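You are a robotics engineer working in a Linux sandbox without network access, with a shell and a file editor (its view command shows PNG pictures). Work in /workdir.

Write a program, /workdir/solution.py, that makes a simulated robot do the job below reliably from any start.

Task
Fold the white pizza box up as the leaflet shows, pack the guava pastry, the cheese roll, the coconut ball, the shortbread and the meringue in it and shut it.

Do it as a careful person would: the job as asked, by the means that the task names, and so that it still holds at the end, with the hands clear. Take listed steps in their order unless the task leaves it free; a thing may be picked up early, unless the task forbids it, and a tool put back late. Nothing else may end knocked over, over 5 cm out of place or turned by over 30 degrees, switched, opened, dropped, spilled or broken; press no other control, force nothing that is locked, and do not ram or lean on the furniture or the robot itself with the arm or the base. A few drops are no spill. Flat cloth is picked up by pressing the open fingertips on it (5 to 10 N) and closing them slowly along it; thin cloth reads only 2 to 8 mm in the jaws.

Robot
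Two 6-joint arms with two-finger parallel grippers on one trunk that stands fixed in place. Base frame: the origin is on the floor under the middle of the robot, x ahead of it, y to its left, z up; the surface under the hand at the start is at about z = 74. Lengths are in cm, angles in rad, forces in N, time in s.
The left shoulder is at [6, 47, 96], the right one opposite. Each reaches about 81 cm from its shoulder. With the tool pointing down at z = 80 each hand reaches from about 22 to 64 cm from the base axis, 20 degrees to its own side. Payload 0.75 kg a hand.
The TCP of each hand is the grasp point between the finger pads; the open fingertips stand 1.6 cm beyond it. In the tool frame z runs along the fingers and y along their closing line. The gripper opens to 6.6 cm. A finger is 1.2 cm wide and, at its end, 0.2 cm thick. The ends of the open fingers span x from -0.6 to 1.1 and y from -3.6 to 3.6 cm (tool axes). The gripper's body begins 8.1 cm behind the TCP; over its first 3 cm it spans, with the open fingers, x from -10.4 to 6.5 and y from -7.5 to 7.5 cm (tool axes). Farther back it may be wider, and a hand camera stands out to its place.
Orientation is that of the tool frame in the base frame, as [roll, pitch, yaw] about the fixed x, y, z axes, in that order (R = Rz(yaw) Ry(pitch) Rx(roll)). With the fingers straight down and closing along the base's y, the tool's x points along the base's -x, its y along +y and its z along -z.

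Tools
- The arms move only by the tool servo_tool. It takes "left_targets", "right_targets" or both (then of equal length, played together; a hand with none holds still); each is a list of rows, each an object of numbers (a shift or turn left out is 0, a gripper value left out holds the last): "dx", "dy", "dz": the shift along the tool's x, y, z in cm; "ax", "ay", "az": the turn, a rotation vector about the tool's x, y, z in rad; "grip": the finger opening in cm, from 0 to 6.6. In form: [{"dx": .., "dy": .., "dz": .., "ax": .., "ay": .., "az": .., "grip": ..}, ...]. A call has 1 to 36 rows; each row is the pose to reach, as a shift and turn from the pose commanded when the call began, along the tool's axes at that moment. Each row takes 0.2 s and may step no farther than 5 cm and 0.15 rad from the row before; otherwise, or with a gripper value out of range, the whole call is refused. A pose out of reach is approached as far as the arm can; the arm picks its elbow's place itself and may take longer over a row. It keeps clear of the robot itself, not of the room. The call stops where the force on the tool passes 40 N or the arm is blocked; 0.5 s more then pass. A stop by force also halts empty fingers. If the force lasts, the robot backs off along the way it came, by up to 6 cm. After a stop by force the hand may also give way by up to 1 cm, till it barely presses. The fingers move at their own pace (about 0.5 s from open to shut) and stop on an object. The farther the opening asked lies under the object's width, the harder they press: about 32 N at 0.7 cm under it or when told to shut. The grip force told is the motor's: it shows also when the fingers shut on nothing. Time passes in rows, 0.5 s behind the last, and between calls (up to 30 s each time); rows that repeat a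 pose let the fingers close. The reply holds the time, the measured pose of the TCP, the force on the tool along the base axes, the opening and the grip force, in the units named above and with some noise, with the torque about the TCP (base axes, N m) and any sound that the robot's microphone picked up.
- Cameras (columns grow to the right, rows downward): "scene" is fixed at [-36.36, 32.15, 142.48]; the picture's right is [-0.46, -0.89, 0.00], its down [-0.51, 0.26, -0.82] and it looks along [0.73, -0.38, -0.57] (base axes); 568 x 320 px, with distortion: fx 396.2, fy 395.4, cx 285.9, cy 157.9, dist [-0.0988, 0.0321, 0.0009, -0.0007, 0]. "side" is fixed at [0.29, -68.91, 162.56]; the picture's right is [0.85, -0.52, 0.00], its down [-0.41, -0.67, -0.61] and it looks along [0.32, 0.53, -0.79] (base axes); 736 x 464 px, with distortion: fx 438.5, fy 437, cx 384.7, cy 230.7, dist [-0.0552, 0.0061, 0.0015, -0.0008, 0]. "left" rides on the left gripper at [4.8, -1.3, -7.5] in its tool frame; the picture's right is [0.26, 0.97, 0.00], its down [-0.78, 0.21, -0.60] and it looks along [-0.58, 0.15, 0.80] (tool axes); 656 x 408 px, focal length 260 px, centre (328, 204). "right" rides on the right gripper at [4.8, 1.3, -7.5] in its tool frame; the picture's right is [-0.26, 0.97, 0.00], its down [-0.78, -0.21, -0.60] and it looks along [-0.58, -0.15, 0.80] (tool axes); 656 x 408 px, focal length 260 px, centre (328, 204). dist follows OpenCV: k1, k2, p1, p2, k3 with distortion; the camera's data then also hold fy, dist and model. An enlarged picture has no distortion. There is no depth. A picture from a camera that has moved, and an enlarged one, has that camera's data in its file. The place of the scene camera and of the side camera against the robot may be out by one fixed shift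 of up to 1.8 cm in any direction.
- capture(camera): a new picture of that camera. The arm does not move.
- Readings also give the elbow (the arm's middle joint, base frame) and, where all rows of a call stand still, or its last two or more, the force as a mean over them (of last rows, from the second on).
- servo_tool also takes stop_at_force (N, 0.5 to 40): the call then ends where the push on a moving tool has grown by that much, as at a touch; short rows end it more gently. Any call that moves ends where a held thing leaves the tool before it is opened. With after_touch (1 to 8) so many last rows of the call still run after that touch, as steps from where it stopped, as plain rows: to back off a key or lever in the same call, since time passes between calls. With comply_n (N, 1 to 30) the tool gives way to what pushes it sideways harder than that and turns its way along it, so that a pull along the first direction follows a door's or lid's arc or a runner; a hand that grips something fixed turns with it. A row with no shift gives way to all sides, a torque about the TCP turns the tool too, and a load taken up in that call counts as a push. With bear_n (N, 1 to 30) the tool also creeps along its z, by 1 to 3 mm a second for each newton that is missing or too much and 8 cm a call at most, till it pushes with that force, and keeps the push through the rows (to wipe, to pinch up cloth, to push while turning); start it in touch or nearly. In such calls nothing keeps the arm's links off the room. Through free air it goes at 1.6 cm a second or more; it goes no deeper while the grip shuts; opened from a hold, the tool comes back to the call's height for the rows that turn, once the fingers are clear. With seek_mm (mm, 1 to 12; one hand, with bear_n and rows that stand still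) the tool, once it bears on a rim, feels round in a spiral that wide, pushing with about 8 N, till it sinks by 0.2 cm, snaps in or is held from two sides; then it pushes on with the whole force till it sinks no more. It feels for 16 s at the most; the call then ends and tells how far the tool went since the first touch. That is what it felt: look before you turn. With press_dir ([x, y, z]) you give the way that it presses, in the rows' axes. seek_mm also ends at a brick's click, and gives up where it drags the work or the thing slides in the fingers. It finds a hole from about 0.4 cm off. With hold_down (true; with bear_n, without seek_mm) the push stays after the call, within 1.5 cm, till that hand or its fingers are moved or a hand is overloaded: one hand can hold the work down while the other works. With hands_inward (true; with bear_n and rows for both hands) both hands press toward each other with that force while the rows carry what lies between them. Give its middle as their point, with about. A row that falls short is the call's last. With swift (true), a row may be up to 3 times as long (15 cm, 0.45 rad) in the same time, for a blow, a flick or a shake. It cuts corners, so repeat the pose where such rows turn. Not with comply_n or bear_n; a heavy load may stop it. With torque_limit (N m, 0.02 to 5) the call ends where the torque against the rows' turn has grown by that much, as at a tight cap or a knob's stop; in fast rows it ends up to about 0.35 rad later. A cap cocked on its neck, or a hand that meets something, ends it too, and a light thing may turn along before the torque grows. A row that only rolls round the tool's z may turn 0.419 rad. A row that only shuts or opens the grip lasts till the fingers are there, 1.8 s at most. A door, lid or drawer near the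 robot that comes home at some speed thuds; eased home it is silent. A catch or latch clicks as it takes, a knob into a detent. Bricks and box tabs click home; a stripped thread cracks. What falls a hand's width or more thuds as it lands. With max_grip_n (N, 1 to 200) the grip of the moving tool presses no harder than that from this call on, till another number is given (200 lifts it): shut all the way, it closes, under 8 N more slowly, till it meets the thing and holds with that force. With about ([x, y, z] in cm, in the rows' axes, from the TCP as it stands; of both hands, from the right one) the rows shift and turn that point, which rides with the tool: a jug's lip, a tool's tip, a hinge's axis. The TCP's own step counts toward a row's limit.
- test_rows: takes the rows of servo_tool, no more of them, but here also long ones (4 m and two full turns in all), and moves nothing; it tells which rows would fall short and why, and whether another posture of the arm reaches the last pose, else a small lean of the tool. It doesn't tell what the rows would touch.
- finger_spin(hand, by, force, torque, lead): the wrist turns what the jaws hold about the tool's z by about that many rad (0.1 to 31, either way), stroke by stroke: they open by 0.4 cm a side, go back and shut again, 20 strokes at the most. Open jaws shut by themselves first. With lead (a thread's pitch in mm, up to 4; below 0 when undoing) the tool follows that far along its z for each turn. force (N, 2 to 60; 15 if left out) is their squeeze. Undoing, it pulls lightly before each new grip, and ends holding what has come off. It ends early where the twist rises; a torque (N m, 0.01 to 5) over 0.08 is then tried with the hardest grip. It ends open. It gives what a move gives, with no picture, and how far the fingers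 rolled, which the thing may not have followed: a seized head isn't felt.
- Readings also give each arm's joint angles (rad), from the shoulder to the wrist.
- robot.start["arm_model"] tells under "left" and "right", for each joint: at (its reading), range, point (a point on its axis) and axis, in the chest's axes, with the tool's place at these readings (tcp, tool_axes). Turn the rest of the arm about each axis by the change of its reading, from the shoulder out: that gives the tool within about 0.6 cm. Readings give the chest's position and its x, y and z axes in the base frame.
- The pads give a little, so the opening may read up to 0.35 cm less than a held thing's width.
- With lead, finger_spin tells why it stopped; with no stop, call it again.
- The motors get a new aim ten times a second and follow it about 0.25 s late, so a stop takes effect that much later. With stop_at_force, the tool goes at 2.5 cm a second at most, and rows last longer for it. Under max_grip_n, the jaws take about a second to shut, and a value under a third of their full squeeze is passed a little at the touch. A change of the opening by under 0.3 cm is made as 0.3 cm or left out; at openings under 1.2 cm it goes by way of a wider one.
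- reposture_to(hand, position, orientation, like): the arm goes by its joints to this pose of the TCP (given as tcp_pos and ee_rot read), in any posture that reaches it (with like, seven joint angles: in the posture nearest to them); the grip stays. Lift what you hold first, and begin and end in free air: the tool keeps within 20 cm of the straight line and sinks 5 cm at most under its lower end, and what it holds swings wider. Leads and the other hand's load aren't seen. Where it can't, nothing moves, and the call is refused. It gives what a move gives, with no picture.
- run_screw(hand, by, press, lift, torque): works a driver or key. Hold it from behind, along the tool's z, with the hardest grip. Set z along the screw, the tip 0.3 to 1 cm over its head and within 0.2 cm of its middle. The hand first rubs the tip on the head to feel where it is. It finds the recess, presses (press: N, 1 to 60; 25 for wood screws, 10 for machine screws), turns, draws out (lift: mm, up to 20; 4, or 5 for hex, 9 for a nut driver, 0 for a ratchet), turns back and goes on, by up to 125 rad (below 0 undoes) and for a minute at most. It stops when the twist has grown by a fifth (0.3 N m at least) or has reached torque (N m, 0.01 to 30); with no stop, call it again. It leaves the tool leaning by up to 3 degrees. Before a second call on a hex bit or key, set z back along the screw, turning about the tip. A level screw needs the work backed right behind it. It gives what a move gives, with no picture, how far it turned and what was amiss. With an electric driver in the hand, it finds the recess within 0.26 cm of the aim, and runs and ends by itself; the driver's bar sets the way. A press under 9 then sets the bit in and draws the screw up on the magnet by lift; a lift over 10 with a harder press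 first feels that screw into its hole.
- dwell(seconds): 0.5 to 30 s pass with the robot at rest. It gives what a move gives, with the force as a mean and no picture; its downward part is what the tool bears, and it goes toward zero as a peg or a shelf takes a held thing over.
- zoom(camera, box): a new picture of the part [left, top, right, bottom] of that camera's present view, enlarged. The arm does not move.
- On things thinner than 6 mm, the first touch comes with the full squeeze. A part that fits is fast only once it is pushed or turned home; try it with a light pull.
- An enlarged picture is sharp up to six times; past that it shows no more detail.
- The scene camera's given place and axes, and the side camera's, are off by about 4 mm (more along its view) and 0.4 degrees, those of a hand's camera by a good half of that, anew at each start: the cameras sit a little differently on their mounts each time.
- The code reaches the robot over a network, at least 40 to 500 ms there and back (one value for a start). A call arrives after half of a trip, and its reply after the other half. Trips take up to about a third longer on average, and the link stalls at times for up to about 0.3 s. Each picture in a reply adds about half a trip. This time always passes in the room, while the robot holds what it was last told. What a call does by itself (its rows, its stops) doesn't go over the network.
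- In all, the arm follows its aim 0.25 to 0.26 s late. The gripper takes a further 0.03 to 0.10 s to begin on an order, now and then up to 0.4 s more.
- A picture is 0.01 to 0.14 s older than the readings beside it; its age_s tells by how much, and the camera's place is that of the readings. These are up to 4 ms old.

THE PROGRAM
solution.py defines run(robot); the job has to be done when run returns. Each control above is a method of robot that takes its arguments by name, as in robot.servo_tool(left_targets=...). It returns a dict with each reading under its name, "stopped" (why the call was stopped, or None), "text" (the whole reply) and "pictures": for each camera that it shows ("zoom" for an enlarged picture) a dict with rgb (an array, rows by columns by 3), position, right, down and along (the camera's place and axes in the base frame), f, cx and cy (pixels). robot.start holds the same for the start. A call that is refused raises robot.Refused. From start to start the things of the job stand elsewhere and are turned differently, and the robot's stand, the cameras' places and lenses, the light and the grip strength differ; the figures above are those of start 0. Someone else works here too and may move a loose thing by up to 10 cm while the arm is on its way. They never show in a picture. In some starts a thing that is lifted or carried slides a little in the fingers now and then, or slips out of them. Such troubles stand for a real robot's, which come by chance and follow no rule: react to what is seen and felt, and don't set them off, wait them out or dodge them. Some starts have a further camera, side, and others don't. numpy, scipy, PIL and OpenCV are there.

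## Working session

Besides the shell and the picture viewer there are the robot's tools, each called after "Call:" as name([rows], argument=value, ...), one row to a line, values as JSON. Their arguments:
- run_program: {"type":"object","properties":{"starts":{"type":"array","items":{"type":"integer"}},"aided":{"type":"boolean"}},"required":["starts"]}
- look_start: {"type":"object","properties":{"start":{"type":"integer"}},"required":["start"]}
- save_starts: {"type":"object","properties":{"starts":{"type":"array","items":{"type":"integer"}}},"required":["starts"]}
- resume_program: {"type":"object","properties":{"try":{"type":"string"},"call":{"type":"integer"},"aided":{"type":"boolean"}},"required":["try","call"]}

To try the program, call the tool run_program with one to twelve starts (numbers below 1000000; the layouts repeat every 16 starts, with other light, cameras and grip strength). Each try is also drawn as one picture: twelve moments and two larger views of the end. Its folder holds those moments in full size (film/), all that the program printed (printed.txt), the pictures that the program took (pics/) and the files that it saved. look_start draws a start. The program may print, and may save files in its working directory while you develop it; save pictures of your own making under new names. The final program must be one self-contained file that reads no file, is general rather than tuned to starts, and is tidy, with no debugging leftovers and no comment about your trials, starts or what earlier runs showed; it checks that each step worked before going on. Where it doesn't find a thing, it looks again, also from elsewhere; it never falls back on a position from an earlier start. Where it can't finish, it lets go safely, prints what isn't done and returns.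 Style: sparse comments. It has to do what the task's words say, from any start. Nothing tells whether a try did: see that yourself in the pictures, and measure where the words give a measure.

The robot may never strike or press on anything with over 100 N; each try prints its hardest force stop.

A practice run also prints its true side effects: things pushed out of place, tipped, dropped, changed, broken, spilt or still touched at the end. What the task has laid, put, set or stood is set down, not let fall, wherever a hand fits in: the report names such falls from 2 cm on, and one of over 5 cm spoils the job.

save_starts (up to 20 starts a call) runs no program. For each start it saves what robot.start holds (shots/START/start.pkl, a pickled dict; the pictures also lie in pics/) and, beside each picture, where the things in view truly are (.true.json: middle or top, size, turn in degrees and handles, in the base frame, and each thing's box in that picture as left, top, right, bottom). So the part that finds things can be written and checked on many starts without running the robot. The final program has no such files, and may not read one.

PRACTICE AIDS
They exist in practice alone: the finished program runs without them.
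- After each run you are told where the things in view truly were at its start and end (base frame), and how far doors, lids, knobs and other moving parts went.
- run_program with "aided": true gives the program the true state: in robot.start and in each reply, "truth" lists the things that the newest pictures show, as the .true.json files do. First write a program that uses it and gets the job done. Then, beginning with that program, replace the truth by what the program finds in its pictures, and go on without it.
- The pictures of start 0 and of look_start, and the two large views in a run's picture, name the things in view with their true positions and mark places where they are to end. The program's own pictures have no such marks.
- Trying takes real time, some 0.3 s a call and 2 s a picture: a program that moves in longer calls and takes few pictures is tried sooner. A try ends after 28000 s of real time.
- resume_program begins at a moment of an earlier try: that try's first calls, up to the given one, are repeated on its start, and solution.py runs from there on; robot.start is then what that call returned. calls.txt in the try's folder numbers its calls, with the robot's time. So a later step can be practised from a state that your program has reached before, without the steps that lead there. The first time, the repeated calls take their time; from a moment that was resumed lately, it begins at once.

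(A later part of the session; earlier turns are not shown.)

```bash
cd /workdir; for r in 037_start3 037_start5 038_start3 039_start2 039_start3 040_start15 040_start2 041_start2 042_start3 043_start5; do echo $r $(grep -hE '^(begin|end)' runs/$r/log.txt); done; tail -22 runs/038_start3/log.txt | cut -c1-220; ls runs/038_start3 runs/038_start3/film | head -60
```

```text
037_start3 begin 09:34:45 end 09:56:01 1276 cpu 54
037_start5 begin 09:34:45 end 09:50:41 956 cpu 45
038_start3 begin 10:23:53 end 10:24:55 62 cpu 1
039_start2 begin 10:26:12 end 10:29:20 188 cpu 8
039_start3 begin 10:26:14 end 10:27:40 86 cpu 6
040_start15 begin 10:34:51 end 10:38:24 212 cpu 6
040_start2 begin 10:34:47 end 10:37:51 184 cpu 7
041_start2 begin 10:46:42 end 10:51:56 314 cpu 9
042_start3 begin 10:55:52 end 11:01:13 321 cpu 12
043_start5 begin 11:06:36 end 11:09:06 150 cpu 3
begin 10:23:53
regrasp   #252 t621 r (4.0 9.8 0.2) (4.0 3.6 0.2) e(-0.0 0.1 -0.1) F(-3 -0 20) w6.24/1 box(33.9 -19.8 -7.0 0.0 0.0) inner=24 fear+=90 front=88 top=98 fear-=90 side-=91 side+=92 bear-=62 bear+=65
poke 140  #253 t623 l (-5.6 6.5 1.8) (-5.6 6.5 1.8) e(-0.1 0.5 -0.8) F(-4 4 5) w0.00/25 box(33.9 -19.8 -7.0 0.0 0.0) inner=42 fear+=90 fear-=90 front=88 top=98 side-=91 side+=92 bear-=62 bear+=65
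closing   #254 t625 r (4.4 9.6 0.6) (4.3 6.4 0.6) e(0.0 0.0 0.0) F(1 2 -0) w3.21/3 box(34.0 -19.8 -9.0 0.1 0.0) inner=56 front=89 fear+=90 fear-=90 top=97 side-=91 side+=92 bear-=62 stopped in row 7 (right hand): the hel
left off  #255 t627 l (-8.4 9.3 10.6) (-8.4 9.3 10.6) e(-0.3 -0.1 0.1) F(4 -12 -3) w0.00/26 box(34.1 -19.9 -8.0 0.1 0.0) inner=56 front=89 fear+=90 top=98 fear-=90 side+=92 side-=91 bear+=65 bear-=62
sq 5      #256 t629 r (4.0 9.7 0.8) (4.0 7.1 0.6) e(0.0 0.1 0.1) F(5 5 -1) w2.57/30 box(34.6 -20.1 -3.0 0.2 1.0) inner=64 front=89 fear+=90 top=95 fear-=90 side+=91 side-=91 bear+=65
sq 8      #257 t630 r (4.1 9.8 1.1) (4.1 7.3 0.7) e(0.1 -0.1 0.2) F(3 3 2) w2.57/29 box(34.7 -20.0 -3.0 0.3 1.0) inner=72 front=90 fear+=90 top=88 fear-=91 side+=89 side-=89 bear+=65
sq 2      #258 t632 r (4.1 9.9 0.9) (4.1 8.2 0.8) e(0.1 0.4 0.3) F(0 -1 3) w1.76/13 box(35.2 -20.1 0.0 0.3 1.0) inner=92 front=89 fear+=90 top=77 fear-=90 side+=89 side-=89 bear+=65
sq 5      #259 t634 r (3.8 9.7 0.5) (3.8 8.8 0.4) e(-0.2 0.2 -0.1) F(3 4 -4) w0.92/10 box(35.0 -20.4 1.0 0.1 0.0) front=90 inner=103 fear+=90 top=77 fear-=90 side+=89 side-=89 bear+=65
squeezed  #260 t636 r (3.9 9.8 0.7) (3.9 9.0 0.7) e(-0.1 0.1 0.1) F(-3 -5 1) w0.84/33 box(35.2 -20.2 1.0 0.2 1.0) front=90 inner=103 fear+=90 top=77 fear-=90 side+=89 side-=89 bear+=65
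eased     #261 t638 r (4.1 10.1 1.1) (4.1 8.8 1.0) e(0.1 0.1 0.3) F(-5 -5 3) w1.35/0 box(35.2 -20.2 1.0 0.1 0.0) inner=97 front=90 fear+=90 top=82 fear-=90 side+=89 side-=89 bear+=65 heard: click, click
free      #262 t640 r (3.8 12.7 10.0) (3.8 6.2 10.0) e(-0.2 -0.0 -0.3) F(1 1 -3) w6.59/0 box(35.2 -20.2 1.0 0.1 0.0) top=82 inner=97 fear-=90 front=90 fear+=90 side-=89 side+=89 bear-=62 bear+=65
end 10:24:55 62 cpu 1
runs/038_start3:
calls.txt
ck_252.pkl
ck_253.pkl
ck_254.pkl
ck_255.pkl
ck_256.pkl
ck_257.pkl
ck_258.pkl
ck_259.pkl
ck_260.pkl
ck_261.pkl
ck_262.pkl
film
film.png
log.txt
pics
printed.txt
solution.py

runs/038_start3/film:
00_0s.png
01_31s.png
02_62s.png
03_85s.png
04_113s.png
05_147s.png
06_198s.png
07_251s.png
08_318s.png
09_395s.png
10_526s.png
11_648s.png
```

Call:
run_program(starts=[5,3,8,21,14,2], aided=true)

```text
start 5: the program ran to its end; ended at 503 s after 217 calls; force stops 0; side effects: none; picture: runs/044_start5/film.png
truly, at the start (base frame, cm): white pizza box middle [37.7, -28.2, 74.1], turned -170.0 degrees; guava pastry middle [42.3, 21.3, 75.4], turned -165.0 degrees; white pizza box inside top [37.7, -28.4, 74.3], turned -170.0 degrees; cheese roll middle [34.2, 18.8, 75.5], turned -165.0 degrees; coconut ball middle [43.9, 12.7, 75.8], turned -170.0 degrees; shortbread middle [36.2, 8.2, 75.3], turned -170.0 degrees; meringue middle [45.5, 4.2, 75.9], turned -168.0 degrees; white pizza box front wall middle [35.7, -16.3, 74.1], turned to -0.0 degrees (shut 90.0, open 0.0); white pizza box wall top middle [35.2, -13.6, 74.1], turned to -0.0 degrees (shut 90.0, open 0.0); white pizza box inner wall middle [34.8, -11.0, 74.1], turned to 0.0 degrees (shut 90.0, open 0.0); white pizza box left front ear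 middle [49.0, -13.9, 74.1], turned to -0.0 degrees (shut 90.0, open 0.0); white pizza box left side middle [51.1, -26.0, 74.1], turned to 0.0 degrees (shut 90.0, open 0.0); white pizza box right front ear middle [22.3, -18.4, 74.1], turned to -0.0 degrees (shut 90.0, open 0.0); white pizza box right side middle [24.3, -30.5, 74.1], turned to 0.0 degrees (shut 90.0, open 0.0); baking sheet middle [39.8, 11.9, 74.4], turned -169.0 degrees; white pizza box back wall middle [39.7, -40.1, 74.1], turned to -0.0 degrees (shut 90.0, open 0.0)
truly, at the end (base frame, cm): white pizza box middle [43.2, -33.0, 74.2], turned -172.0 degrees; guava pastry middle [42.5, 22.0, 75.4], turned -166.0 degrees; white pizza box inside top [43.2, -33.2, 74.3], turned -172.0 degrees; cheese roll middle [34.3, 19.7, 75.5], turned -166.0 degrees; coconut ball middle [43.9, 13.4, 75.8], turned -171.0 degrees; shortbread middle [36.2, 9.0, 75.3], turned -171.0 degrees; meringue middle [45.4, 4.8, 75.9], turned -169.0 degrees; white pizza box wall top middle [41.2, -18.3, 74.2], turned to 0.6 degrees (shut 90.0, open 0.0); white pizza box front wall middle [41.6, -21.0, 74.1], turned to -0.0 degrees (shut 90.0, open 0.0); white pizza box inner wall middle [40.8, -15.7, 74.2], turned to -0.1 degrees (shut 90.0, open 0.0); white pizza box left front ear middle [55.0, -19.0, 74.2], turned to 0.2 degrees (shut 90.0, open 0.0); white pizza box right front ear middle [28.1, -22.7, 74.2], turned to 0.2 degrees (shut 90.0, open 0.0); white pizza box left side middle [56.7, -31.1, 74.2], turned to 0.1 degrees (shut 90.0, open 0.0); white pizza box right side middle [29.8, -34.9, 74.2], turned to 0.1 degrees (shut 90.0, open 0.0); white pizza box back wall middle [44.9, -45.0, 74.2], turned to -0.0 degrees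 (shut 90.0, open 0.0); white pizza box left back ear middle [58.3, -43.0, 74.2], turned to 0.2 degrees (shut 90.0, open 0.0)
truly, parts that move: white pizza box front wall turns from 90 (shut) to 0 (open) degrees: -0 at the start, -0.1 to 0.2 on the way, -0 at the end; white pizza box wall top turns from 90 (shut) to 0 (open) degrees: -0 at the start, -0 to 0.6 on the way, 0.6 at the end; white pizza box inner wall turns from 90 (shut) to 0 (open) degrees: 0 at the start, -0.4 to 0 on the way, -0.1 at the end; white pizza box left front ear turns from 90 (shut) to 0 (open) degrees: -0 at the start, -0 to 0.2 on the way, 0.2 at the end; white pizza box left side turns from 90 (shut) to 0 (open) degrees: 0 at the start, 0 to 0.4 on the way, 0.1 at the end; white pizza box right front ear turns from 90 (shut) to 0 (open) degrees: -0 at the start, -0 to 0.2 on the way, 0.2 at the end; white pizza box right side turns from 90 (shut) to 0 (open) degrees: 0 at the start, 0 to 0.4 on the way, 0.1 at the end; white pizza box back wall turns from 90 (shut) to 0 (open) degrees: -0 at the start, -0.1 to -0 on the way, -0 at the end

start 3: the program ran to its end; ended at 393 s after 179 calls; force stops 0; side effects: none; picture: runs/044_start3/film.png
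truly, at the start (base frame, cm): white pizza box middle [34.3, -25.3, 74.1], turned -166.0 degrees; guava pastry middle [36.3, 13.4, 75.4], turned -40.0 degrees; white pizza box inside top [34.3, -25.4, 74.3], turned -166.0 degrees; cheese roll middle [42.9, 8.1, 75.5], turned -40.0 degrees; coconut ball middle [42.4, 19.6, 75.8], turned -45.0 degrees; shortbread middle [50.5, 15.9, 75.3], turned -45.0 degrees; meringue middle [48.5, 25.8, 75.9], turned -43.0 degrees; white pizza box front wall middle [31.4, -13.5, 74.1], turned to -0.0 degrees (shut 90.0, open 0.0); white pizza box left front ear middle [44.5, -10.1, 74.1], turned to -0.0 degrees (shut 90.0, open 0.0); white pizza box wall top middle [30.7, -10.9, 74.1], turned to -0.0 degrees (shut 90.0, open 0.0); white pizza box left side middle [47.4, -22.0, 74.1], turned to 0.0 degrees (shut 90.0, open 0.0); white pizza box inner wall middle [30.1, -8.3, 74.1], turned to 0.0 degrees (shut 90.0, open 0.0); baking sheet middle [45.4, 16.7, 74.4], turned -44.0 degrees; white pizza box back wall middle [37.1, -37.0, 74.1], turned to -0.0 degrees (shut 90.0, open 0.0); white pizza box right front ear middle [18.2, -16.6, 74.1], turned to -0.0 degrees (shut 90.0, open 0.0); white pizza box left back ear middle [50.3, -33.7, 74.1], turned to 0.0 degrees (shut 90.0, open 0.0)
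truly, at the end (base frame, cm): white pizza box middle [35.5, -23.3, 74.2], turned -166.0 degrees; guava pastry middle [36.3, 13.4, 75.4], turned -40.0 degrees; white pizza box inside top [35.6, -23.4, 74.3], turned -166.0 degrees; cheese roll middle [42.9, 8.1, 75.5], turned -40.0 degrees; coconut ball middle [42.4, 19.6, 75.8], turned -45.0 degrees; shortbread middle [50.5, 15.9, 75.3], turned -45.0 degrees; meringue middle [48.5, 25.8, 75.9], turned -43.0 degrees; white pizza box wall top middle [31.9, -8.9, 74.2], turned to 1.3 degrees (shut 90.0, open 0.0); white pizza box front wall middle [32.6, -11.6, 74.2], turned to -0.0 degrees (shut 90.0, open 0.0); white pizza box inner wall middle [31.2, -6.3, 74.2], turned to -1.1 degrees (shut 90.0, open 0.0); white pizza box left front ear middle [45.7, -8.1, 74.2], turned to 0.1 degrees (shut 90.0, open 0.0); white pizza box right front ear middle [19.4, -14.7, 74.2], turned to 0.0 degrees (shut 90.0, open 0.0); white pizza box left side middle [48.7, -20.0, 74.2], turned to 0.2 degrees (shut 90.0, open 0.0); white pizza box right side middle [22.4, -26.6, 74.2], turned to 0.1 degrees (shut 90.0, open 0.0); white pizza box back wall middle [38.5, -35.0, 74.1], turned to 0.0 degrees (shut 90.0, open 0.0); baking sheet middle [45.4, 16.7, 74.4], turned -44.0 degrees
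truly, parts that move: white pizza box front wall turns from 90 (shut) to 0 (open) degrees: -0 at the start, -0.1 to 0.2 on the way, -0 at the end; white pizza box left front ear turns from 90 (shut) to 0 (open) degrees: -0 at the start, -0 to 0.2 on the way, 0.1 at the end; white pizza box wall top turns from 90 (shut) to 0 (open) degrees: -0 at the start, -0 to 1.3 on the way, 1.3 at the end; white pizza box left side turns from 90 (shut) to 0 (open) degrees: 0 at the start, 0 to 0.4 on the way, 0.2 at the end; white pizza box inner wall turns from 90 (shut) to 0 (open) degrees: 0 at the start, -1.2 to 0 on the way, -1.1 at the end; white pizza box back wall turns from 90 (shut) to 0 (open) degrees: -0 at the start, -0.1 to 0.1 on the way, 0 at the end; white pizza box right front ear turns from 90 (shut) to 0 (open) degrees: -0 at the start, -0 to -0 on the way, 0 at the end; white pizza box left back ear turns from 90 (shut) to 0 (open) degrees: 0 at the start, 0 to 0.2 on the way, 0.2 at the end

start 8: the program ran to its end; ended at 440 s after 191 calls; force stops 0; side effects: none; picture: runs/044_start8/film.png
truly, at the start (base frame, cm): white pizza box middle [43.4, -13.2, 74.1], turned -178.0 degrees; guava pastry middle [43.5, 31.8, 75.4], turned 164.0 degrees; white pizza box inside top [43.4, -13.4, 74.3], turned -178.0 degrees; cheese roll middle [35.3, 33.9, 75.5], turned 164.0 degrees; coconut ball middle [40.5, 23.6, 75.8], turned 159.0 degrees; shortbread middle [31.5, 23.7, 75.3], turned 159.0 degrees; meringue middle [37.4, 15.5, 75.9], turned 161.0 degrees; white pizza box right front ear middle [29.4, -1.5, 74.1], turned to -0.0 degrees (shut 90.0, open 0.0); white pizza box front wall middle [43.0, -1.1, 74.1], turned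 to -0.0 degrees (shut 90.0, open 0.0); white pizza box right side middle [29.9, -13.7, 74.1], turned to 0.0 degrees (shut 90.0, open 0.0); white pizza box wall top middle [42.9, 1.6, 74.1], turned to -0.0 degrees (shut 90.0, open 0.0); white pizza box inner wall middle [42.8, 4.3, 74.1], turned to 0.0 degrees (shut 90.0, open 0.0); white pizza box right back ear middle [30.3, -25.7, 74.1], turned to 0.0 degrees (shut 90.0, open 0.0); white pizza box back wall middle [43.9, -25.3, 74.1], turned to -0.0 degrees (shut 90.0, open 0.0); white pizza box left front ear middle [56.5, -0.5, 74.1], turned to -0.0 degrees (shut 90.0, open 0.0); white pizza box left side middle [57.0, -12.7, 74.1], turned to 0.0 degrees (shut 90.0, open 0.0)
truly, at the end (base frame, cm): white pizza box middle [42.8, -26.2, 74.2], turned -176.0 degrees; guava pastry middle [43.5, 31.8, 75.4], turned 164.0 degrees; white pizza box inside top [42.9, -26.4, 74.3], turned -176.0 degrees; cheese roll middle [35.3, 33.9, 75.5], turned 164.0 degrees; coconut ball middle [40.5, 23.6, 75.8], turned 159.0 degrees; shortbread middle [31.5, 23.7, 75.3], turned 159.0 degrees; meringue middle [37.4, 15.5, 75.9], turned 161.0 degrees; white pizza box inner wall middle [41.6, -8.9, 75.1], turned to -0.1 degrees (shut 90.0, open 0.0); white pizza box wall top middle [41.8, -11.5, 74.3], turned to 18.8 degrees (shut 90.0, open 0.0); white pizza box front wall middle [42.0, -14.2, 74.2], turned to -0.0 degrees (shut 90.0, open 0.0); white pizza box left front ear middle [55.5, -13.0, 74.2], turned to 0.1 degrees (shut 90.0, open 0.0); white pizza box right front ear middle [28.5, -15.0, 74.4], turned to 0.1 degrees (shut 90.0, open 0.0); white pizza box left side middle [56.4, -25.2, 74.2], turned to 1.9 degrees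 (shut 90.0, open 0.0); white pizza box right side middle [29.3, -27.2, 74.4], turned to 5.1 degrees (shut 90.0, open 0.0); white pizza box back wall middle [43.7, -38.3, 74.2], turned to -0.0 degrees (shut 90.0, open 0.0); white pizza box left back ear middle [57.2, -37.2, 74.2], turned to 0.2 degrees (shut 90.0, open 0.0)
truly, parts that move: white pizza box right front ear turns from 90 (shut) to 0 (open) degrees: -0 at the start, -0 to 0.1 on the way, 0.1 at the end; white pizza box front wall turns from 90 (shut) to 0 (open) degrees: -0 at the start, -0.1 to 0.1 on the way, -0 at the end; white pizza box right side turns from 90 (shut) to 0 (open) degrees: 0 at the start, 0 to 5.1 on the way, 5.1 at the end; white pizza box wall top turns from 90 (shut) to 0 (open) degrees: -0 at the start, -0 to 44.7 on the way, 18.8 at the end; white pizza box inner wall turns from 90 (shut) to 0 (open) degrees: 0 at the start, -0.1 to 14.5 on the way, -0.1 at the end; white pizza box right back ear turns from 90 (shut) to 0 (open) degrees: 0 at the start, 0 to 0.2 on the way, 0.2 at the end; white pizza box back wall turns from 90 (shut) to 0 (open) degrees: -0 at the start, -0.1 to 0.1 on the way, -0 at the end; white pizza box left front ear turns from 90 (shut) to 0 (open) degrees: -0 at the start, -0 to 0.2 on the way, 0.1 at the end

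start 21: the program ran to its end; ended at 310 s after 144 calls; force stops 0; side effects: none; picture: runs/044_start21/film.png
truly, at the start (base frame, cm): white pizza box middle [37.7, -28.2, 74.1], turned -170.0 degrees; guava pastry middle [42.3, 21.3, 75.4], turned -165.0 degrees; white pizza box inside top [37.7, -28.4, 74.3], turned -170.0 degrees; cheese roll middle [34.2, 18.9, 75.5], turned -165.0 degrees; coconut ball middle [43.9, 12.7, 75.8], turned -170.0 degrees; shortbread middle [36.2, 8.2, 75.3], turned -170.0 degrees; meringue middle [45.5, 4.2, 75.9], turned -168.0 degrees; baking sheet middle [39.8, 12.0, 74.4], turned -169.0 degrees; white pizza box front wall middle [35.7, -16.3, 74.1], turned to -0.0 degrees (shut 90.0, open 0.0); white pizza box wall top middle [35.2, -13.6, 74.1], turned to -0.0 degrees (shut 90.0, open 0.0); white pizza box left side middle [51.1, -26.0, 74.1], turned to 0.0 degrees (shut 90.0, open 0.0); white pizza box inner wall middle [34.8, -11.0, 74.1], turned to 0.0 degrees (shut 90.0, open 0.0); white pizza box left front ear middle [49.0, -13.9, 74.1], turned to -0.0 degrees (shut 90.0, open 0.0); white pizza box right side middle [24.3, -30.5, 74.1], turned to 0.0 degrees (shut 90.0, open 0.0); white pizza box back wall middle [39.7, -40.1, 74.1], turned to -0.0 degrees (shut 90.0, open 0.0); white pizza box right front ear middle [22.3, -18.4, 74.1], turned to -0.0 degrees (shut 90.0, open 0.0)
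truly, at the end (base frame, cm): white pizza box middle [40.5, -28.3, 74.2], turned -174.0 degrees; guava pastry middle [42.3, 21.6, 75.4], turned -165.0 degrees; white pizza box inside top [40.5, -28.4, 74.3], turned -174.0 degrees; cheese roll middle [34.2, 19.2, 75.5], turned -165.0 degrees; coconut ball middle [43.9, 13.1, 75.8], turned -170.0 degrees; shortbread middle [36.2, 8.5, 75.3], turned -170.0 degrees; meringue middle [45.5, 4.5, 75.9], turned -168.0 degrees; white pizza box inner wall middle [38.5, -11.0, 75.1], turned to -0.2 degrees (shut 90.0, open 0.0); white pizza box wall top middle [38.8, -13.6, 74.3], turned to 18.1 degrees (shut 90.0, open 0.0); white pizza box front wall middle [39.1, -16.3, 74.2], turned to -0.0 degrees (shut 90.0, open 0.0); white pizza box left front ear middle [52.5, -14.6, 74.5], turned to -0.0 degrees (shut 90.0, open 0.0); white pizza box right front ear middle [25.6, -17.6, 74.3], turned to 0.0 degrees (shut 90.0, open 0.0); white pizza box left side middle [53.9, -26.7, 74.5], turned to 8.5 degrees (shut 90.0, open 0.0); white pizza box right side middle [27.0, -29.8, 74.3], turned to 4.5 degrees (shut 90.0, open 0.0); baking sheet middle [39.8, 12.3, 74.4], turned -170.0 degrees; white pizza box back wall middle [41.8, -40.3, 74.2], turned to -0.0 degrees (shut 90.0, open 0.0)
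truly, parts that move: white pizza box front wall turns from 90 (shut) to 0 (open) degrees: -0 at the start, -0.1 to 0.1 on the way, -0 at the end; white pizza box wall top turns from 90 (shut) to 0 (open) degrees: -0 at the start, -0 to 43.9 on the way, 18.1 at the end; white pizza box left side turns from 90 (shut) to 0 (open) degrees: 0 at the start, 0 to 8.5 on the way, 8.5 at the end; white pizza box inner wall turns from 90 (shut) to 0 (open) degrees: 0 at the start, -0.2 to 14.8 on the way, -0.2 at the end; white pizza box left front ear turns from 90 (shut) to 0 (open) degrees: -0 at the start, -0 to -0 on the way, -0 at the end; white pizza box right side turns from 90 (shut) to 0 (open) degrees: 0 at the start, 0 to 4.5 on the way, 4.5 at the end; white pizza box back wall turns from 90 (shut) to 0 (open) degrees: -0 at the start, -0.1 to 0.1 on the way, -0 at the end; white pizza box right front ear turns from 90 (shut) to 0 (open) degrees: -0 at the start, -0 to -0 on the way, 0 at the end

start 14: the program ran to its end; ended at 379 s after 180 calls; force stops 0; side effects: none; picture: runs/044_start14/film.png
truly, at the start (base frame, cm): white pizza box middle [37.0, -30.1, 74.1], turned -169.0 degrees; guava pastry middle [57.9, -4.5, 75.4], turned 72.0 degrees; white pizza box inside top [37.1, -30.2, 74.3], turned -169.0 degrees; cheese roll middle [60.2, 3.6, 75.5], turned 72.0 degrees; coconut ball middle [49.8, -1.2, 75.8], turned 67.0 degrees; shortbread middle [50.1, 7.7, 75.3], turned 67.0 degrees; meringue middle [41.7, 2.0, 75.9], turned 69.0 degrees; white pizza box front wall middle [34.7, -18.2, 74.1], turned to -0.0 degrees (shut 90.0, open 0.0); white pizza box back wall middle [39.3, -41.9, 74.1], turned to -0.0 degrees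 (shut 90.0, open 0.0); white pizza box left side middle [50.3, -27.5, 74.1], turned to 0.0 degrees (shut 90.0, open 0.0); white pizza box right side middle [23.7, -32.7, 74.1], turned to 0.0 degrees (shut 90.0, open 0.0); white pizza box wall top middle [34.2, -15.5, 74.1], turned to -0.0 degrees (shut 90.0, open 0.0); baking sheet middle [51.4, 2.7, 74.4], turned 68.0 degrees; white pizza box inner wall middle [33.7, -12.9, 74.1], turned to 0.0 degrees (shut 90.0, open 0.0); white pizza box left back ear middle [52.6, -39.3, 74.1], turned to 0.0 degrees (shut 90.0, open 0.0); white pizza box left front ear middle [48.0, -15.4, 74.1], turned to -0.0 degrees (shut 90.0, open 0.0)
truly, at the end (base frame, cm): white pizza box middle [40.3, -26.6, 74.2], turned -168.0 degrees; guava pastry middle [58.1, -4.2, 75.4], turned 72.0 degrees; white pizza box inside top [40.4, -26.7, 74.3], turned -168.0 degrees; cheese roll middle [60.4, 3.9, 75.5], turned 72.0 degrees; coconut ball middle [50.0, -1.0, 75.8], turned 67.0 degrees; shortbread middle [50.3, 8.0, 75.3], turned 67.0 degrees; meringue middle [42.0, 2.3, 75.9], turned 69.0 degrees; white pizza box wall top middle [37.3, -12.1, 74.2], turned to 5.3 degrees (shut 90.0, open 0.0); white pizza box front wall middle [37.9, -14.7, 74.2], turned to -0.0 degrees (shut 90.0, open 0.0); white pizza box inner wall middle [36.8, -9.5, 74.7], turned to 7.7 degrees (shut 90.0, open 0.0); white pizza box left front ear middle [51.1, -11.8, 74.2], turned to 0.1 degrees (shut 90.0, open 0.0); white pizza box right front ear middle [24.6, -17.3, 74.3], turned to 0.2 degrees (shut 90.0, open 0.0); white pizza box left side middle [53.6, -23.8, 74.2], turned to 0.2 degrees (shut 90.0, open 0.0); white pizza box right side middle [27.0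, -29.3, 74.3], turned to 4.0 degrees (shut 90.0, open 0.0); baking sheet middle [51.6, 3.0, 74.4], turned 68.0 degrees; white pizza box back wall middle [42.8, -38.4, 74.2], turned to -0.0 degrees (shut 90.0, open 0.0)
truly, parts that move: white pizza box front wall turns from 90 (shut) to 0 (open) degrees: -0 at the start, -0.1 to 0.1 on the way, -0 at the end; white pizza box back wall turns from 90 (shut) to 0 (open) degrees: -0 at the start, -0.1 to 0.1 on the way, -0 at the end; white pizza box left side turns from 90 (shut) to 0 (open) degrees: 0 at the start, 0 to 0.4 on the way, 0.2 at the end; white pizza box right side turns from 90 (shut) to 0 (open) degrees: 0 at the start, 0 to 4 on the way, 4 at the end; white pizza box wall top turns from 90 (shut) to 0 (open) degrees: -0 at the start, -0 to 5.3 on the way, 5.3 at the end; white pizza box inner wall turns from 90 (shut) to 0 (open) degrees: 0 at the start, 0 to 7.7 on the way, 7.7 at the end; white pizza box left back ear turns from 90 (shut) to 0 (open) degrees: 0 at the start, 0 to 0.3 on the way, 0.3 at the end; white pizza box left front ear turns from 90 (shut) to 0 (open) degrees: -0 at the start, -0 to 0.2 on the way, 0.1 at the end

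start 2: the program ran to its end; ended at 353 s after 177 calls; force stops 2, the hardest at 42 N; side effects: none; picture: runs/044_start2/film.png
truly, at the start (base frame, cm): white pizza box middle [33.9, -20.3, 74.1], turned -173.0 degrees; guava pastry middle [49.7, 5.0, 75.4], turned 72.0 degrees; white pizza box inside top [33.9, -20.4, 74.3], turned -173.0 degrees; cheese roll middle [52.1, 13.1, 75.5], turned 72.0 degrees; coconut ball middle [41.6, 8.4, 75.8], turned 67.0 degrees; shortbread middle [42.0, 17.3, 75.3], turned 67.0 degrees; meringue middle [33.6, 11.7, 75.9], turned 69.0 degrees; white pizza box front wall middle [32.5, -8.3, 74.1], turned to -0.0 degrees (shut 90.0, open 0.0); white pizza box wall top middle [32.2, -5.6, 74.1], turned to -0.0 degrees (shut 90.0, open 0.0); baking sheet middle [43.2, 12.2, 74.4], turned 67.0 degrees; white pizza box inner wall middle [31.9, -2.9, 74.1], turned to 0.0 degrees (shut 90.0, open 0.0); white pizza box right side middle [20.4, -21.8, 74.1], turned to 0.0 degrees (shut 90.0, open 0.0); white pizza box right front ear middle [19.0, -9.7, 74.1], turned to -0.0 degrees (shut 90.0, open 0.0); white pizza box left side middle [47.4, -18.7, 74.1], turned to 0.0 degrees (shut 90.0, open 0.0); white pizza box left front ear middle [46.0, -6.6, 74.1], turned to -0.0 degrees (shut 90.0, open 0.0); white pizza box back wall middle [35.3, -32.3, 74.1], turned to -0.0 degrees (shut 90.0, open 0.0)
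truly, at the end (base frame, cm): white pizza box middle [36.8, -32.8, 74.2], turned -174.0 degrees; guava pastry middle [49.7, 5.0, 75.4], turned 72.0 degrees; white pizza box inside top [36.8, -33.0, 74.3], turned -174.0 degrees; cheese roll middle [52.1, 13.1, 75.5], turned 72.0 degrees; coconut ball middle [41.6, 8.4, 75.8], turned 67.0 degrees; shortbread middle [42.0, 17.3, 75.3], turned 67.0 degrees; meringue middle [33.6, 11.7, 75.9], turned 69.0 degrees; white pizza box inner wall middle [35.1, -15.5, 75.1], turned to -0.1 degrees (shut 90.0, open 0.0); white pizza box wall top middle [35.3, -18.1, 74.3], turned to 18.2 degrees (shut 90.0, open 0.0); white pizza box front wall middle [35.6, -20.8, 74.2], turned to -0.0 degrees (shut 90.0, open 0.0); white pizza box left front ear middle [49.1, -19.3, 74.2], turned to 0.1 degrees (shut 90.0, open 0.0); white pizza box right front ear middle [22.1, -22.0, 74.2], turned to 0.1 degrees (shut 90.0, open 0.0); white pizza box left side middle [50.3, -31.4, 74.2], turned to 0.2 degrees (shut 90.0, open 0.0); white pizza box right side middle [23.3, -34.2, 74.2], turned to 0.1 degrees (shut 90.0, open 0.0); white pizza box back wall middle [38.0, -44.8, 74.2], turned to 0.0 degrees (shut 90.0, open 0.0); leaflet middle [64.2, -31.5, 87.3], turned -88.0 degrees
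truly, parts that move: white pizza box front wall turns from 90 (shut) to 0 (open) degrees: -0 at the start, -0.1 to 0.1 on the way, -0 at the end; white pizza box wall top turns from 90 (shut) to 0 (open) degrees: -0 at the start, -0 to 43 on the way, 18.2 at the end; white pizza box inner wall turns from 90 (shut) to 0 (open) degrees: 0 at the start, -0.9 to 14.4 on the way, -0.1 at the end; white pizza box right side turns from 90 (shut) to 0 (open) degrees: 0 at the start, 0 to 0.1 on the way, 0.1 at the end; white pizza box right front ear turns from 90 (shut) to 0 (open) degrees: -0 at the start, -0 to 0.1 on the way, 0.1 at the end; white pizza box left side turns from 90 (shut) to 0 (open) degrees: 0 at the start, 0 to 0.3 on the way, 0.2 at the end; white pizza box left front ear turns from 90 (shut) to 0 (open) degrees: -0 at the start, -0 to 0.2 on the way, 0.1 at the end; white pizza box back wall turns from 90 (shut) to 0 (open) degrees: -0 at the start, -0.1 to -0 on the way, 0 at the end
```

```bash
cd /workdir; for r in runs/044*; do echo $r; grep -vE '^   ' $r/log.txt | cut -c1-200; done
```

```text
runs/044_start14
begin 11:14:58
TRIAL side+ 5 lean (-12, 90) 0.63 0.52 -0.05 [w6.54 f0 F16] [w3.54 f0 F16] rest [0]
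TRIAL side+ 5 lean (-12, 90) 0.63 0.38 -0.27 [w6.30 f0 F14] [w3.36 f0 F17] rest [0]
TRIAL side+ 7 lean (-12, 90) 0.60 0.50 -0.39 [w6.54 f0 F11] [w3.78 f0 F16] rest [0]
TRIAL wing+ 5 lean (0, -90) 0.63 -0.49 [w6.51 f0 F14] [w3.57 f0 F19] rest [0]
TRIAL wing+ 5 lean (0, -90) 0.66 0.54 -0.23 [w6.21 f1 F11] [w3.33 f0 F20] rest [0]
TRIAL wing+ 7 lean (0, -90) 0.76 0.21 -0.37 [w6.51 f0 F11] [w3.60 f0 F19] rest [0]
TRIAL flap 5 lean (0, 0) 0.74 0.67 -0.12 [w6.51 f0 F14] [w3.78 f0 F14] rest [0]
TRIAL flap 5 lean (0, 0) 0.78 0.67 0.46 -0.44 [w6.54 f0 F15] [w3.87 f0 F13] rest [0]
TRIAL flap 7 lean (0, 0) 0.82 0.72 0.37 -0.58 [w6.51 f0 F14] [w3.78 f0 F12] rest [0]
TRIAL wing- 5 lean (0, 90) 0.37 0.37 0.36 -0.72 [w6.33 f0 F20] [w3.54 f0 F8] rest [0]
TRIAL wing- 5 lean (0, 90) -0.78 [w6.15 f0 F29] [w3.42 f0 F8] rest [0]
TRIAL wing- 7 lean (0, 90) -0.77 [w6.03 f0 F28] [w3.24 f0 F9] rest [0]
TRIAL side- 5 lean (0, 90) -0.21 [w6.48 f0 F25] [w3.72 f0 F9] rest [0]
TRIAL side- 5 lean (0, 90) -0.86 [w6.00 f0 F31] [w3.21 f4 F12] rest [4]
TRIAL top 5 lean (0, 0) 0.64 -0.26 [w6.39 f0 F18] [w3.42 f5 F19] rest [5, 8]
end 11:26:40 702 cpu 12
runs/044_start2
begin 11:14:30
TRIAL side+ 5 lean (0, 90) 0.60 -0.53 [w6.54 f0 F14] [w3.75 f0 F20] rest [0]
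TRIAL side+ 5 lean (0, 90) 0.55 -0.23 [w6.51 f0 F16] [w3.78 f0 F18] rest [0]
TRIAL side+ 7 lean (0, 90) 0.59 0.48 0.01 -0.43 [w6.54 f0 F12] [w3.54 f0 F17] rest [0]
TRIAL wing+ 5 lean (20, -90) 0.62 0.47 -0.48 [w6.24 f0 F7] [w3.45 f0 F14] rest [0]
TRIAL wing+ 5 lean (20, -90) 0.71 0.54 -0.43 [w6.33 f1 F11] [w3.48 f0 F15] rest [0]
TRIAL wing+ 7 lean (20, -90) 0.67 0.50 -0.49 [w6.51 f0 F12] [w3.66 f0 F15] rest [0]
TRIAL flap 5 lean (0, 0) 1.06 1.14 1.14 -0.30 [w6.24 f0 F20] [w3.39 f0 F6] rest [0]
TRIAL flap 5 lean (0, 0) 0.78 0.86 0.78 0.78 -0.48 [w6.57 f1 F14] [w3.90 f0 F5] rest [0]
TRIAL flap 7 lean (0, 0) 0.99 1.06 0.93 -0.21 [w6.24 f0 F22] [w3.42 f4 F4] rest [4]
TRIAL wing- 5 lean (0, 90) 0.39! [w6.60 f0 F7!] rest [0]
TRIAL wing- 5 lean (0, 90) -0.46! [w6.54 f0 F9!] rest [0]
TRIAL wing- 7 lean (0, 90) -0.05 -0.58 [w6.18 f0 F33] [w3.36 f9 F9] rest [9]
TRIAL no room side-
TRIAL top 5 lean (0, 0) 0.76 0.65 0.47 -0.48 [w6.15 f1 F17] [w3.30 f1 F17] rest [1, -1]
TRIAL top 5 lean (0, 0) 0.69 0.57 0.25 -0.41 [w6.54 f1 F15] [w3.87 f1 F16] rest [1, -1]
TRIAL top 7 lean (0, 0) 0.65 0.54 -0.29 [w6.57 f1 F15] [w5.76 f43 F19] rest [18, 0]
end 11:25:35 665 cpu 10
runs/044_start21
begin 11:14:32
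TRIAL side+ 5 lean (-12, 90) 0.58 -0.17 [w6.52 f0 F16] [w3.64 f2 F20] rest [2]
TRIAL side+ 5 lean (-12, 90) 0.33 -0.17 [w6.48 f2 F14] [w3.60 f8 F18] rest [8]
TRIAL wing+ 5 lean (12, -90) 0.57 -0.22 [w6.48 f0 F15] [w3.52 f0 F18] rest [0]
TRIAL wing+ 5 lean (12, -90) 0.49 0.42 0.33 -0.49 [w6.32 f1 F10] [w3.52 f0 F17] rest [0]
TRIAL wing+ 7 lean (12, -90) 0.52 0.35 0.26 0.19 -0.45 [w6.52 f1 F11] [w3.72 f0 F15] rest [0]
TRIAL flap 5 lean (0, 0) 0.64 0.63 0.57 -0.34 [w6.48 f0 F11] [w3.64 f0 F7] rest [0]
TRIAL flap 5 lean (0, 0) 0.56 0.62 0.35 -0.49 [w6.52 f1 F13] [w3.60 f0 F12] rest [0]
TRIAL flap 7 lean (0, 0) 0.67 0.32 -0.14 [w6.36 f0 F18] [w3.64 f3 F9] rest [3]
TRIAL wing- 5 lean (0, 90) -0.55 [w6.00 f0 F33] [w3.20 f0 F8] rest [0]
TRIAL wing- 5 lean (0, 90) -0.57 [w6.24 f1 F31] [w3.56 f6 F9] rest [6]
TRIAL side- 5 lean (0, 90) -0.59 [w6.32 f0 F32] [w3.40 f4 F8] rest [4]
TRIAL top 5 lean (0, 0) 0.69 -0.35 [w6.44 f0 F18] [w5.80 f44 F24] rest [18, 0]
end 11:23:59 567 cpu 8
runs/044_start3
begin 11:15:01
TRIAL side+ 5 lean (-12, 90) 0.65 -0.61 [w6.53 f0 F15] [w3.62 f0 F19] rest [0]
TRIAL side+ 5 lean (-12, 90) 0.77 0.43 -0.48 [w6.16 f0 F12] [w3.21 f0 F19] rest [0]
TRIAL side+ 7 lean (-12, 90) 0.58 0.21 -0.04 -0.45 [w6.51 f0 F13] [w3.54 f0 F17] rest [0]
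TRIAL wing+ 5 lean (12, -90) 0.55 0.47 -0.58 [w6.53 f0 F14] [w3.70 f0 F17] rest [0]
TRIAL wing+ 5 lean (12, -90) 0.53 0.37 -0.56 [w6.24 f0 F9] [w3.40 f0 F16] rest [0]
TRIAL wing+ 7 lean (12, -90) 0.49 0.45 -0.52 [w6.56 f0 F13] [w3.70 f0 F15] rest [0]
TRIAL flap 5 lean (0, 0) 0.50 0.57 0.54 -0.34 [w6.18 f1 F10] [w3.48 f0 F7] rest [0]
TRIAL flap 5 lean (0, 0) 0.55 0.54 0.51 -0.53 [w6.37 f0 F14] [w3.67 f0 F8] rest [0]
TRIAL flap 7 lean (0, 0) 0.51 0.58 0.15 -0.51 [w6.51 f0 F14] [w3.86 f0 F6] rest [0]
TRIAL wing- 5 lean (0, 90) -0.83 [w6.02 f1 F33] [w3.21 f0 F6] rest [0]
TRIAL wing- 5 lean (0, 90) -0.76 [w6.02 f0 F29] [w3.32 f0 F8] rest [0]
TRIAL wing- 7 lean (0, 90) -0.73 [w6.02 f0 F28] [w3.32 f0 F7] rest [0]
TRIAL no room side-
TRIAL top 5 lean (0, 0) 0.61 0.49 0.53 -0.54 [w6.53 f0 F17] [w3.70 f0 F19] rest [0, 0]
TRIAL top 5 lean (0, 0) 0.57 0.47 -0.51 [w6.56 f0 F11] [w3.59 f0 F18] rest [0, 0]
TRIAL top 7 lean (0, 0) 0.53 -0.18 [w6.51 f0 F14] [w3.70 f1 F17] rest [1, -1]
end 11:26:57 715 cpu 11
runs/044_start5
begin 11:14:33
TRIAL side+ 5 lean (-12, 90) 0.65 -0.63 [w6.54 f0 F17] [w3.53 f0 F19] rest [0]
TRIAL side+ 5 lean (-12, 90) 0.60 -0.45 [w6.48 f0 F15] [w3.51 f0 F19] rest [0]
TRIAL side+ 7 lean (-12, 90) 0.58 0.05 -0.00 -0.41 [w6.50 f0 F13] [w3.46 f0 F18] rest [0]
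TRIAL wing+ 5 lean (12, -90) 0.58 -0.51 [w6.54 f0 F11] [w3.59 f0 F17] rest [0]
TRIAL wing+ 5 lean (12, -90) 0.54 0.41 -0.37 [w6.33 f1 F13] [w3.36 f0 F17] rest [0]
TRIAL wing+ 7 lean (12, -90) 0.53 0.40 -0.43 [w6.52 f0 F12] [w3.70 f0 F17] rest [0]
TRIAL flap 5 lean (0, 0) 0.71 0.72 0.52 -0.57 [w6.48 f0 F12] [w3.69 f0 F9] rest [0]
TRIAL flap 5 lean (0, 0) 0.67 0.60 0.32 -0.51 [w6.31 f1 F12] [w3.53 f0 F10] rest [0]
TRIAL flap 7 lean (0, 0) 0.69 0.67 0.50 -0.28 [w6.52 f0 F13] [w3.65 f0 F9] rest [0]
TRIAL wing- 5 lean (0, 90) -1.02 [w6.00 f0 F40] [w3.08 f0 F10] rest [0]
TRIAL wing- 5 lean (0, 90) -0.58 [w6.17 f0 F28] [w3.51 f0 F8] rest [0]
TRIAL wing- 7 lean (0, 90) -0.78 [w6.19 f0 F31] [w3.50 f0 F7] rest [0]
TRIAL side- 5 lean (0, 90) 0.32 0.40 0.55 -0.39 [w6.48 f0 F19] [w3.76 f0 F9] rest [0]
TRIAL side- 5 lean (0, 90) 0.58 0.47 -0.11 [w6.52 f0 F20] [w3.69 f0 F9] rest [0]
TRIAL side- 7 lean (0, 90) 0.40 0.44 0.07 -0.66 [w6.52 f0 F19] [w3.70 f0 F8] rest [0]
TRIAL top 5 lean (0, 0) 0.65 0.22 -0.50 [w6.54 f1 F18] [w3.59 f0 F18] rest [0, 0]
TRIAL top 5 lean (0, 0) 0.51 0.52 -0.60 [w6.54 f1 F12] [w3.84 f0 F17] rest [0, 0]
TRIAL top 7 lean (0, 0) 0.55 0.52 -0.56 [w6.55 f0 F14] [w3.74 f0 F15] rest [1, 0]
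end 11:29:39 906 cpu 13
runs/044_start8
begin 11:14:34
TRIAL side+ 5 lean (-12, 90) 0.53 0.43 -0.47 [w6.56 f0 F17] [w3.81 f0 F17] rest [0]
TRIAL side+ 5 lean (-12, 90) 0.49 0.40 -0.39 [w6.56 f0 F14] [w3.57 f0 F18] rest [0]
TRIAL side+ 7 lean (-12, 90) 0.53 0.05 -0.52 [w6.50 f0 F12] [w3.56 f2 F20] rest [2]
TRIAL wing+ 5 lean (12, -90) 0.57 -0.70 [w6.45 f0 F17] [w3.35 f0 F21] rest [0]
TRIAL wing+ 5 lean (12, -90) 0.58 0.42 -0.56 [w6.56 f0 F14] [w3.68 f0 F23] rest [0]
TRIAL wing+ 7 lean (12, -90) 0.50 0.38 -0.39 [w6.52 f0 F14] [w3.51 f0 F24] rest [0]
TRIAL flap 5 lean (0, 0) 0.82 0.69 0.06 -0.71 [w6.55 f0 F18] [w3.82 f0 F18] rest [0]
TRIAL flap 5 lean (0, 0) 0.72 0.71 -0.88 [w6.39 f0 F21] [w3.69 f0 F16] rest [0]
TRIAL flap 7 lean (0, 0) 0.62 0.43 0.32 -0.75 [w6.34 f0 F17] [w3.67 f0 F15] rest [0]
TRIAL wing- 5 lean (0, 90) 0.06 0.02 0.24 0.22 -0.44 [w6.45 f0 F11] [w3.64 f0 F7] rest [0]
TRIAL wing- 5 lean (0, 90) 0.39 0.18 0.29 -0.54 [w6.46 f0 F18] [w3.55 f0 F5] rest [0]
TRIAL wing- 7 lean (0, 90) -0.52 [w6.10 f0 F22] [w3.28 f0 F8] rest [0]
TRIAL side- 5 lean (0, 90) 0.10 0.19 -0.57 [w6.25 f0 F8] [w3.58 f0 F9] rest [0]
TRIAL side- 5 lean (0, 90) -0.65 [w5.80 f0 F18] [w2.91 f1 F11] rest [1]
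TRIAL side- 7 lean (0, 90) -0.71 [w6.09 f1 F20] [w3.40 f5 F11] rest [5]
TRIAL top 5 lean (0, 0) 0.38 -0.03 -0.53 [w6.55 f1 F17] [w5.87 f45 F25] rest [19, 0]
end 11:27:40 786 cpu 10
```

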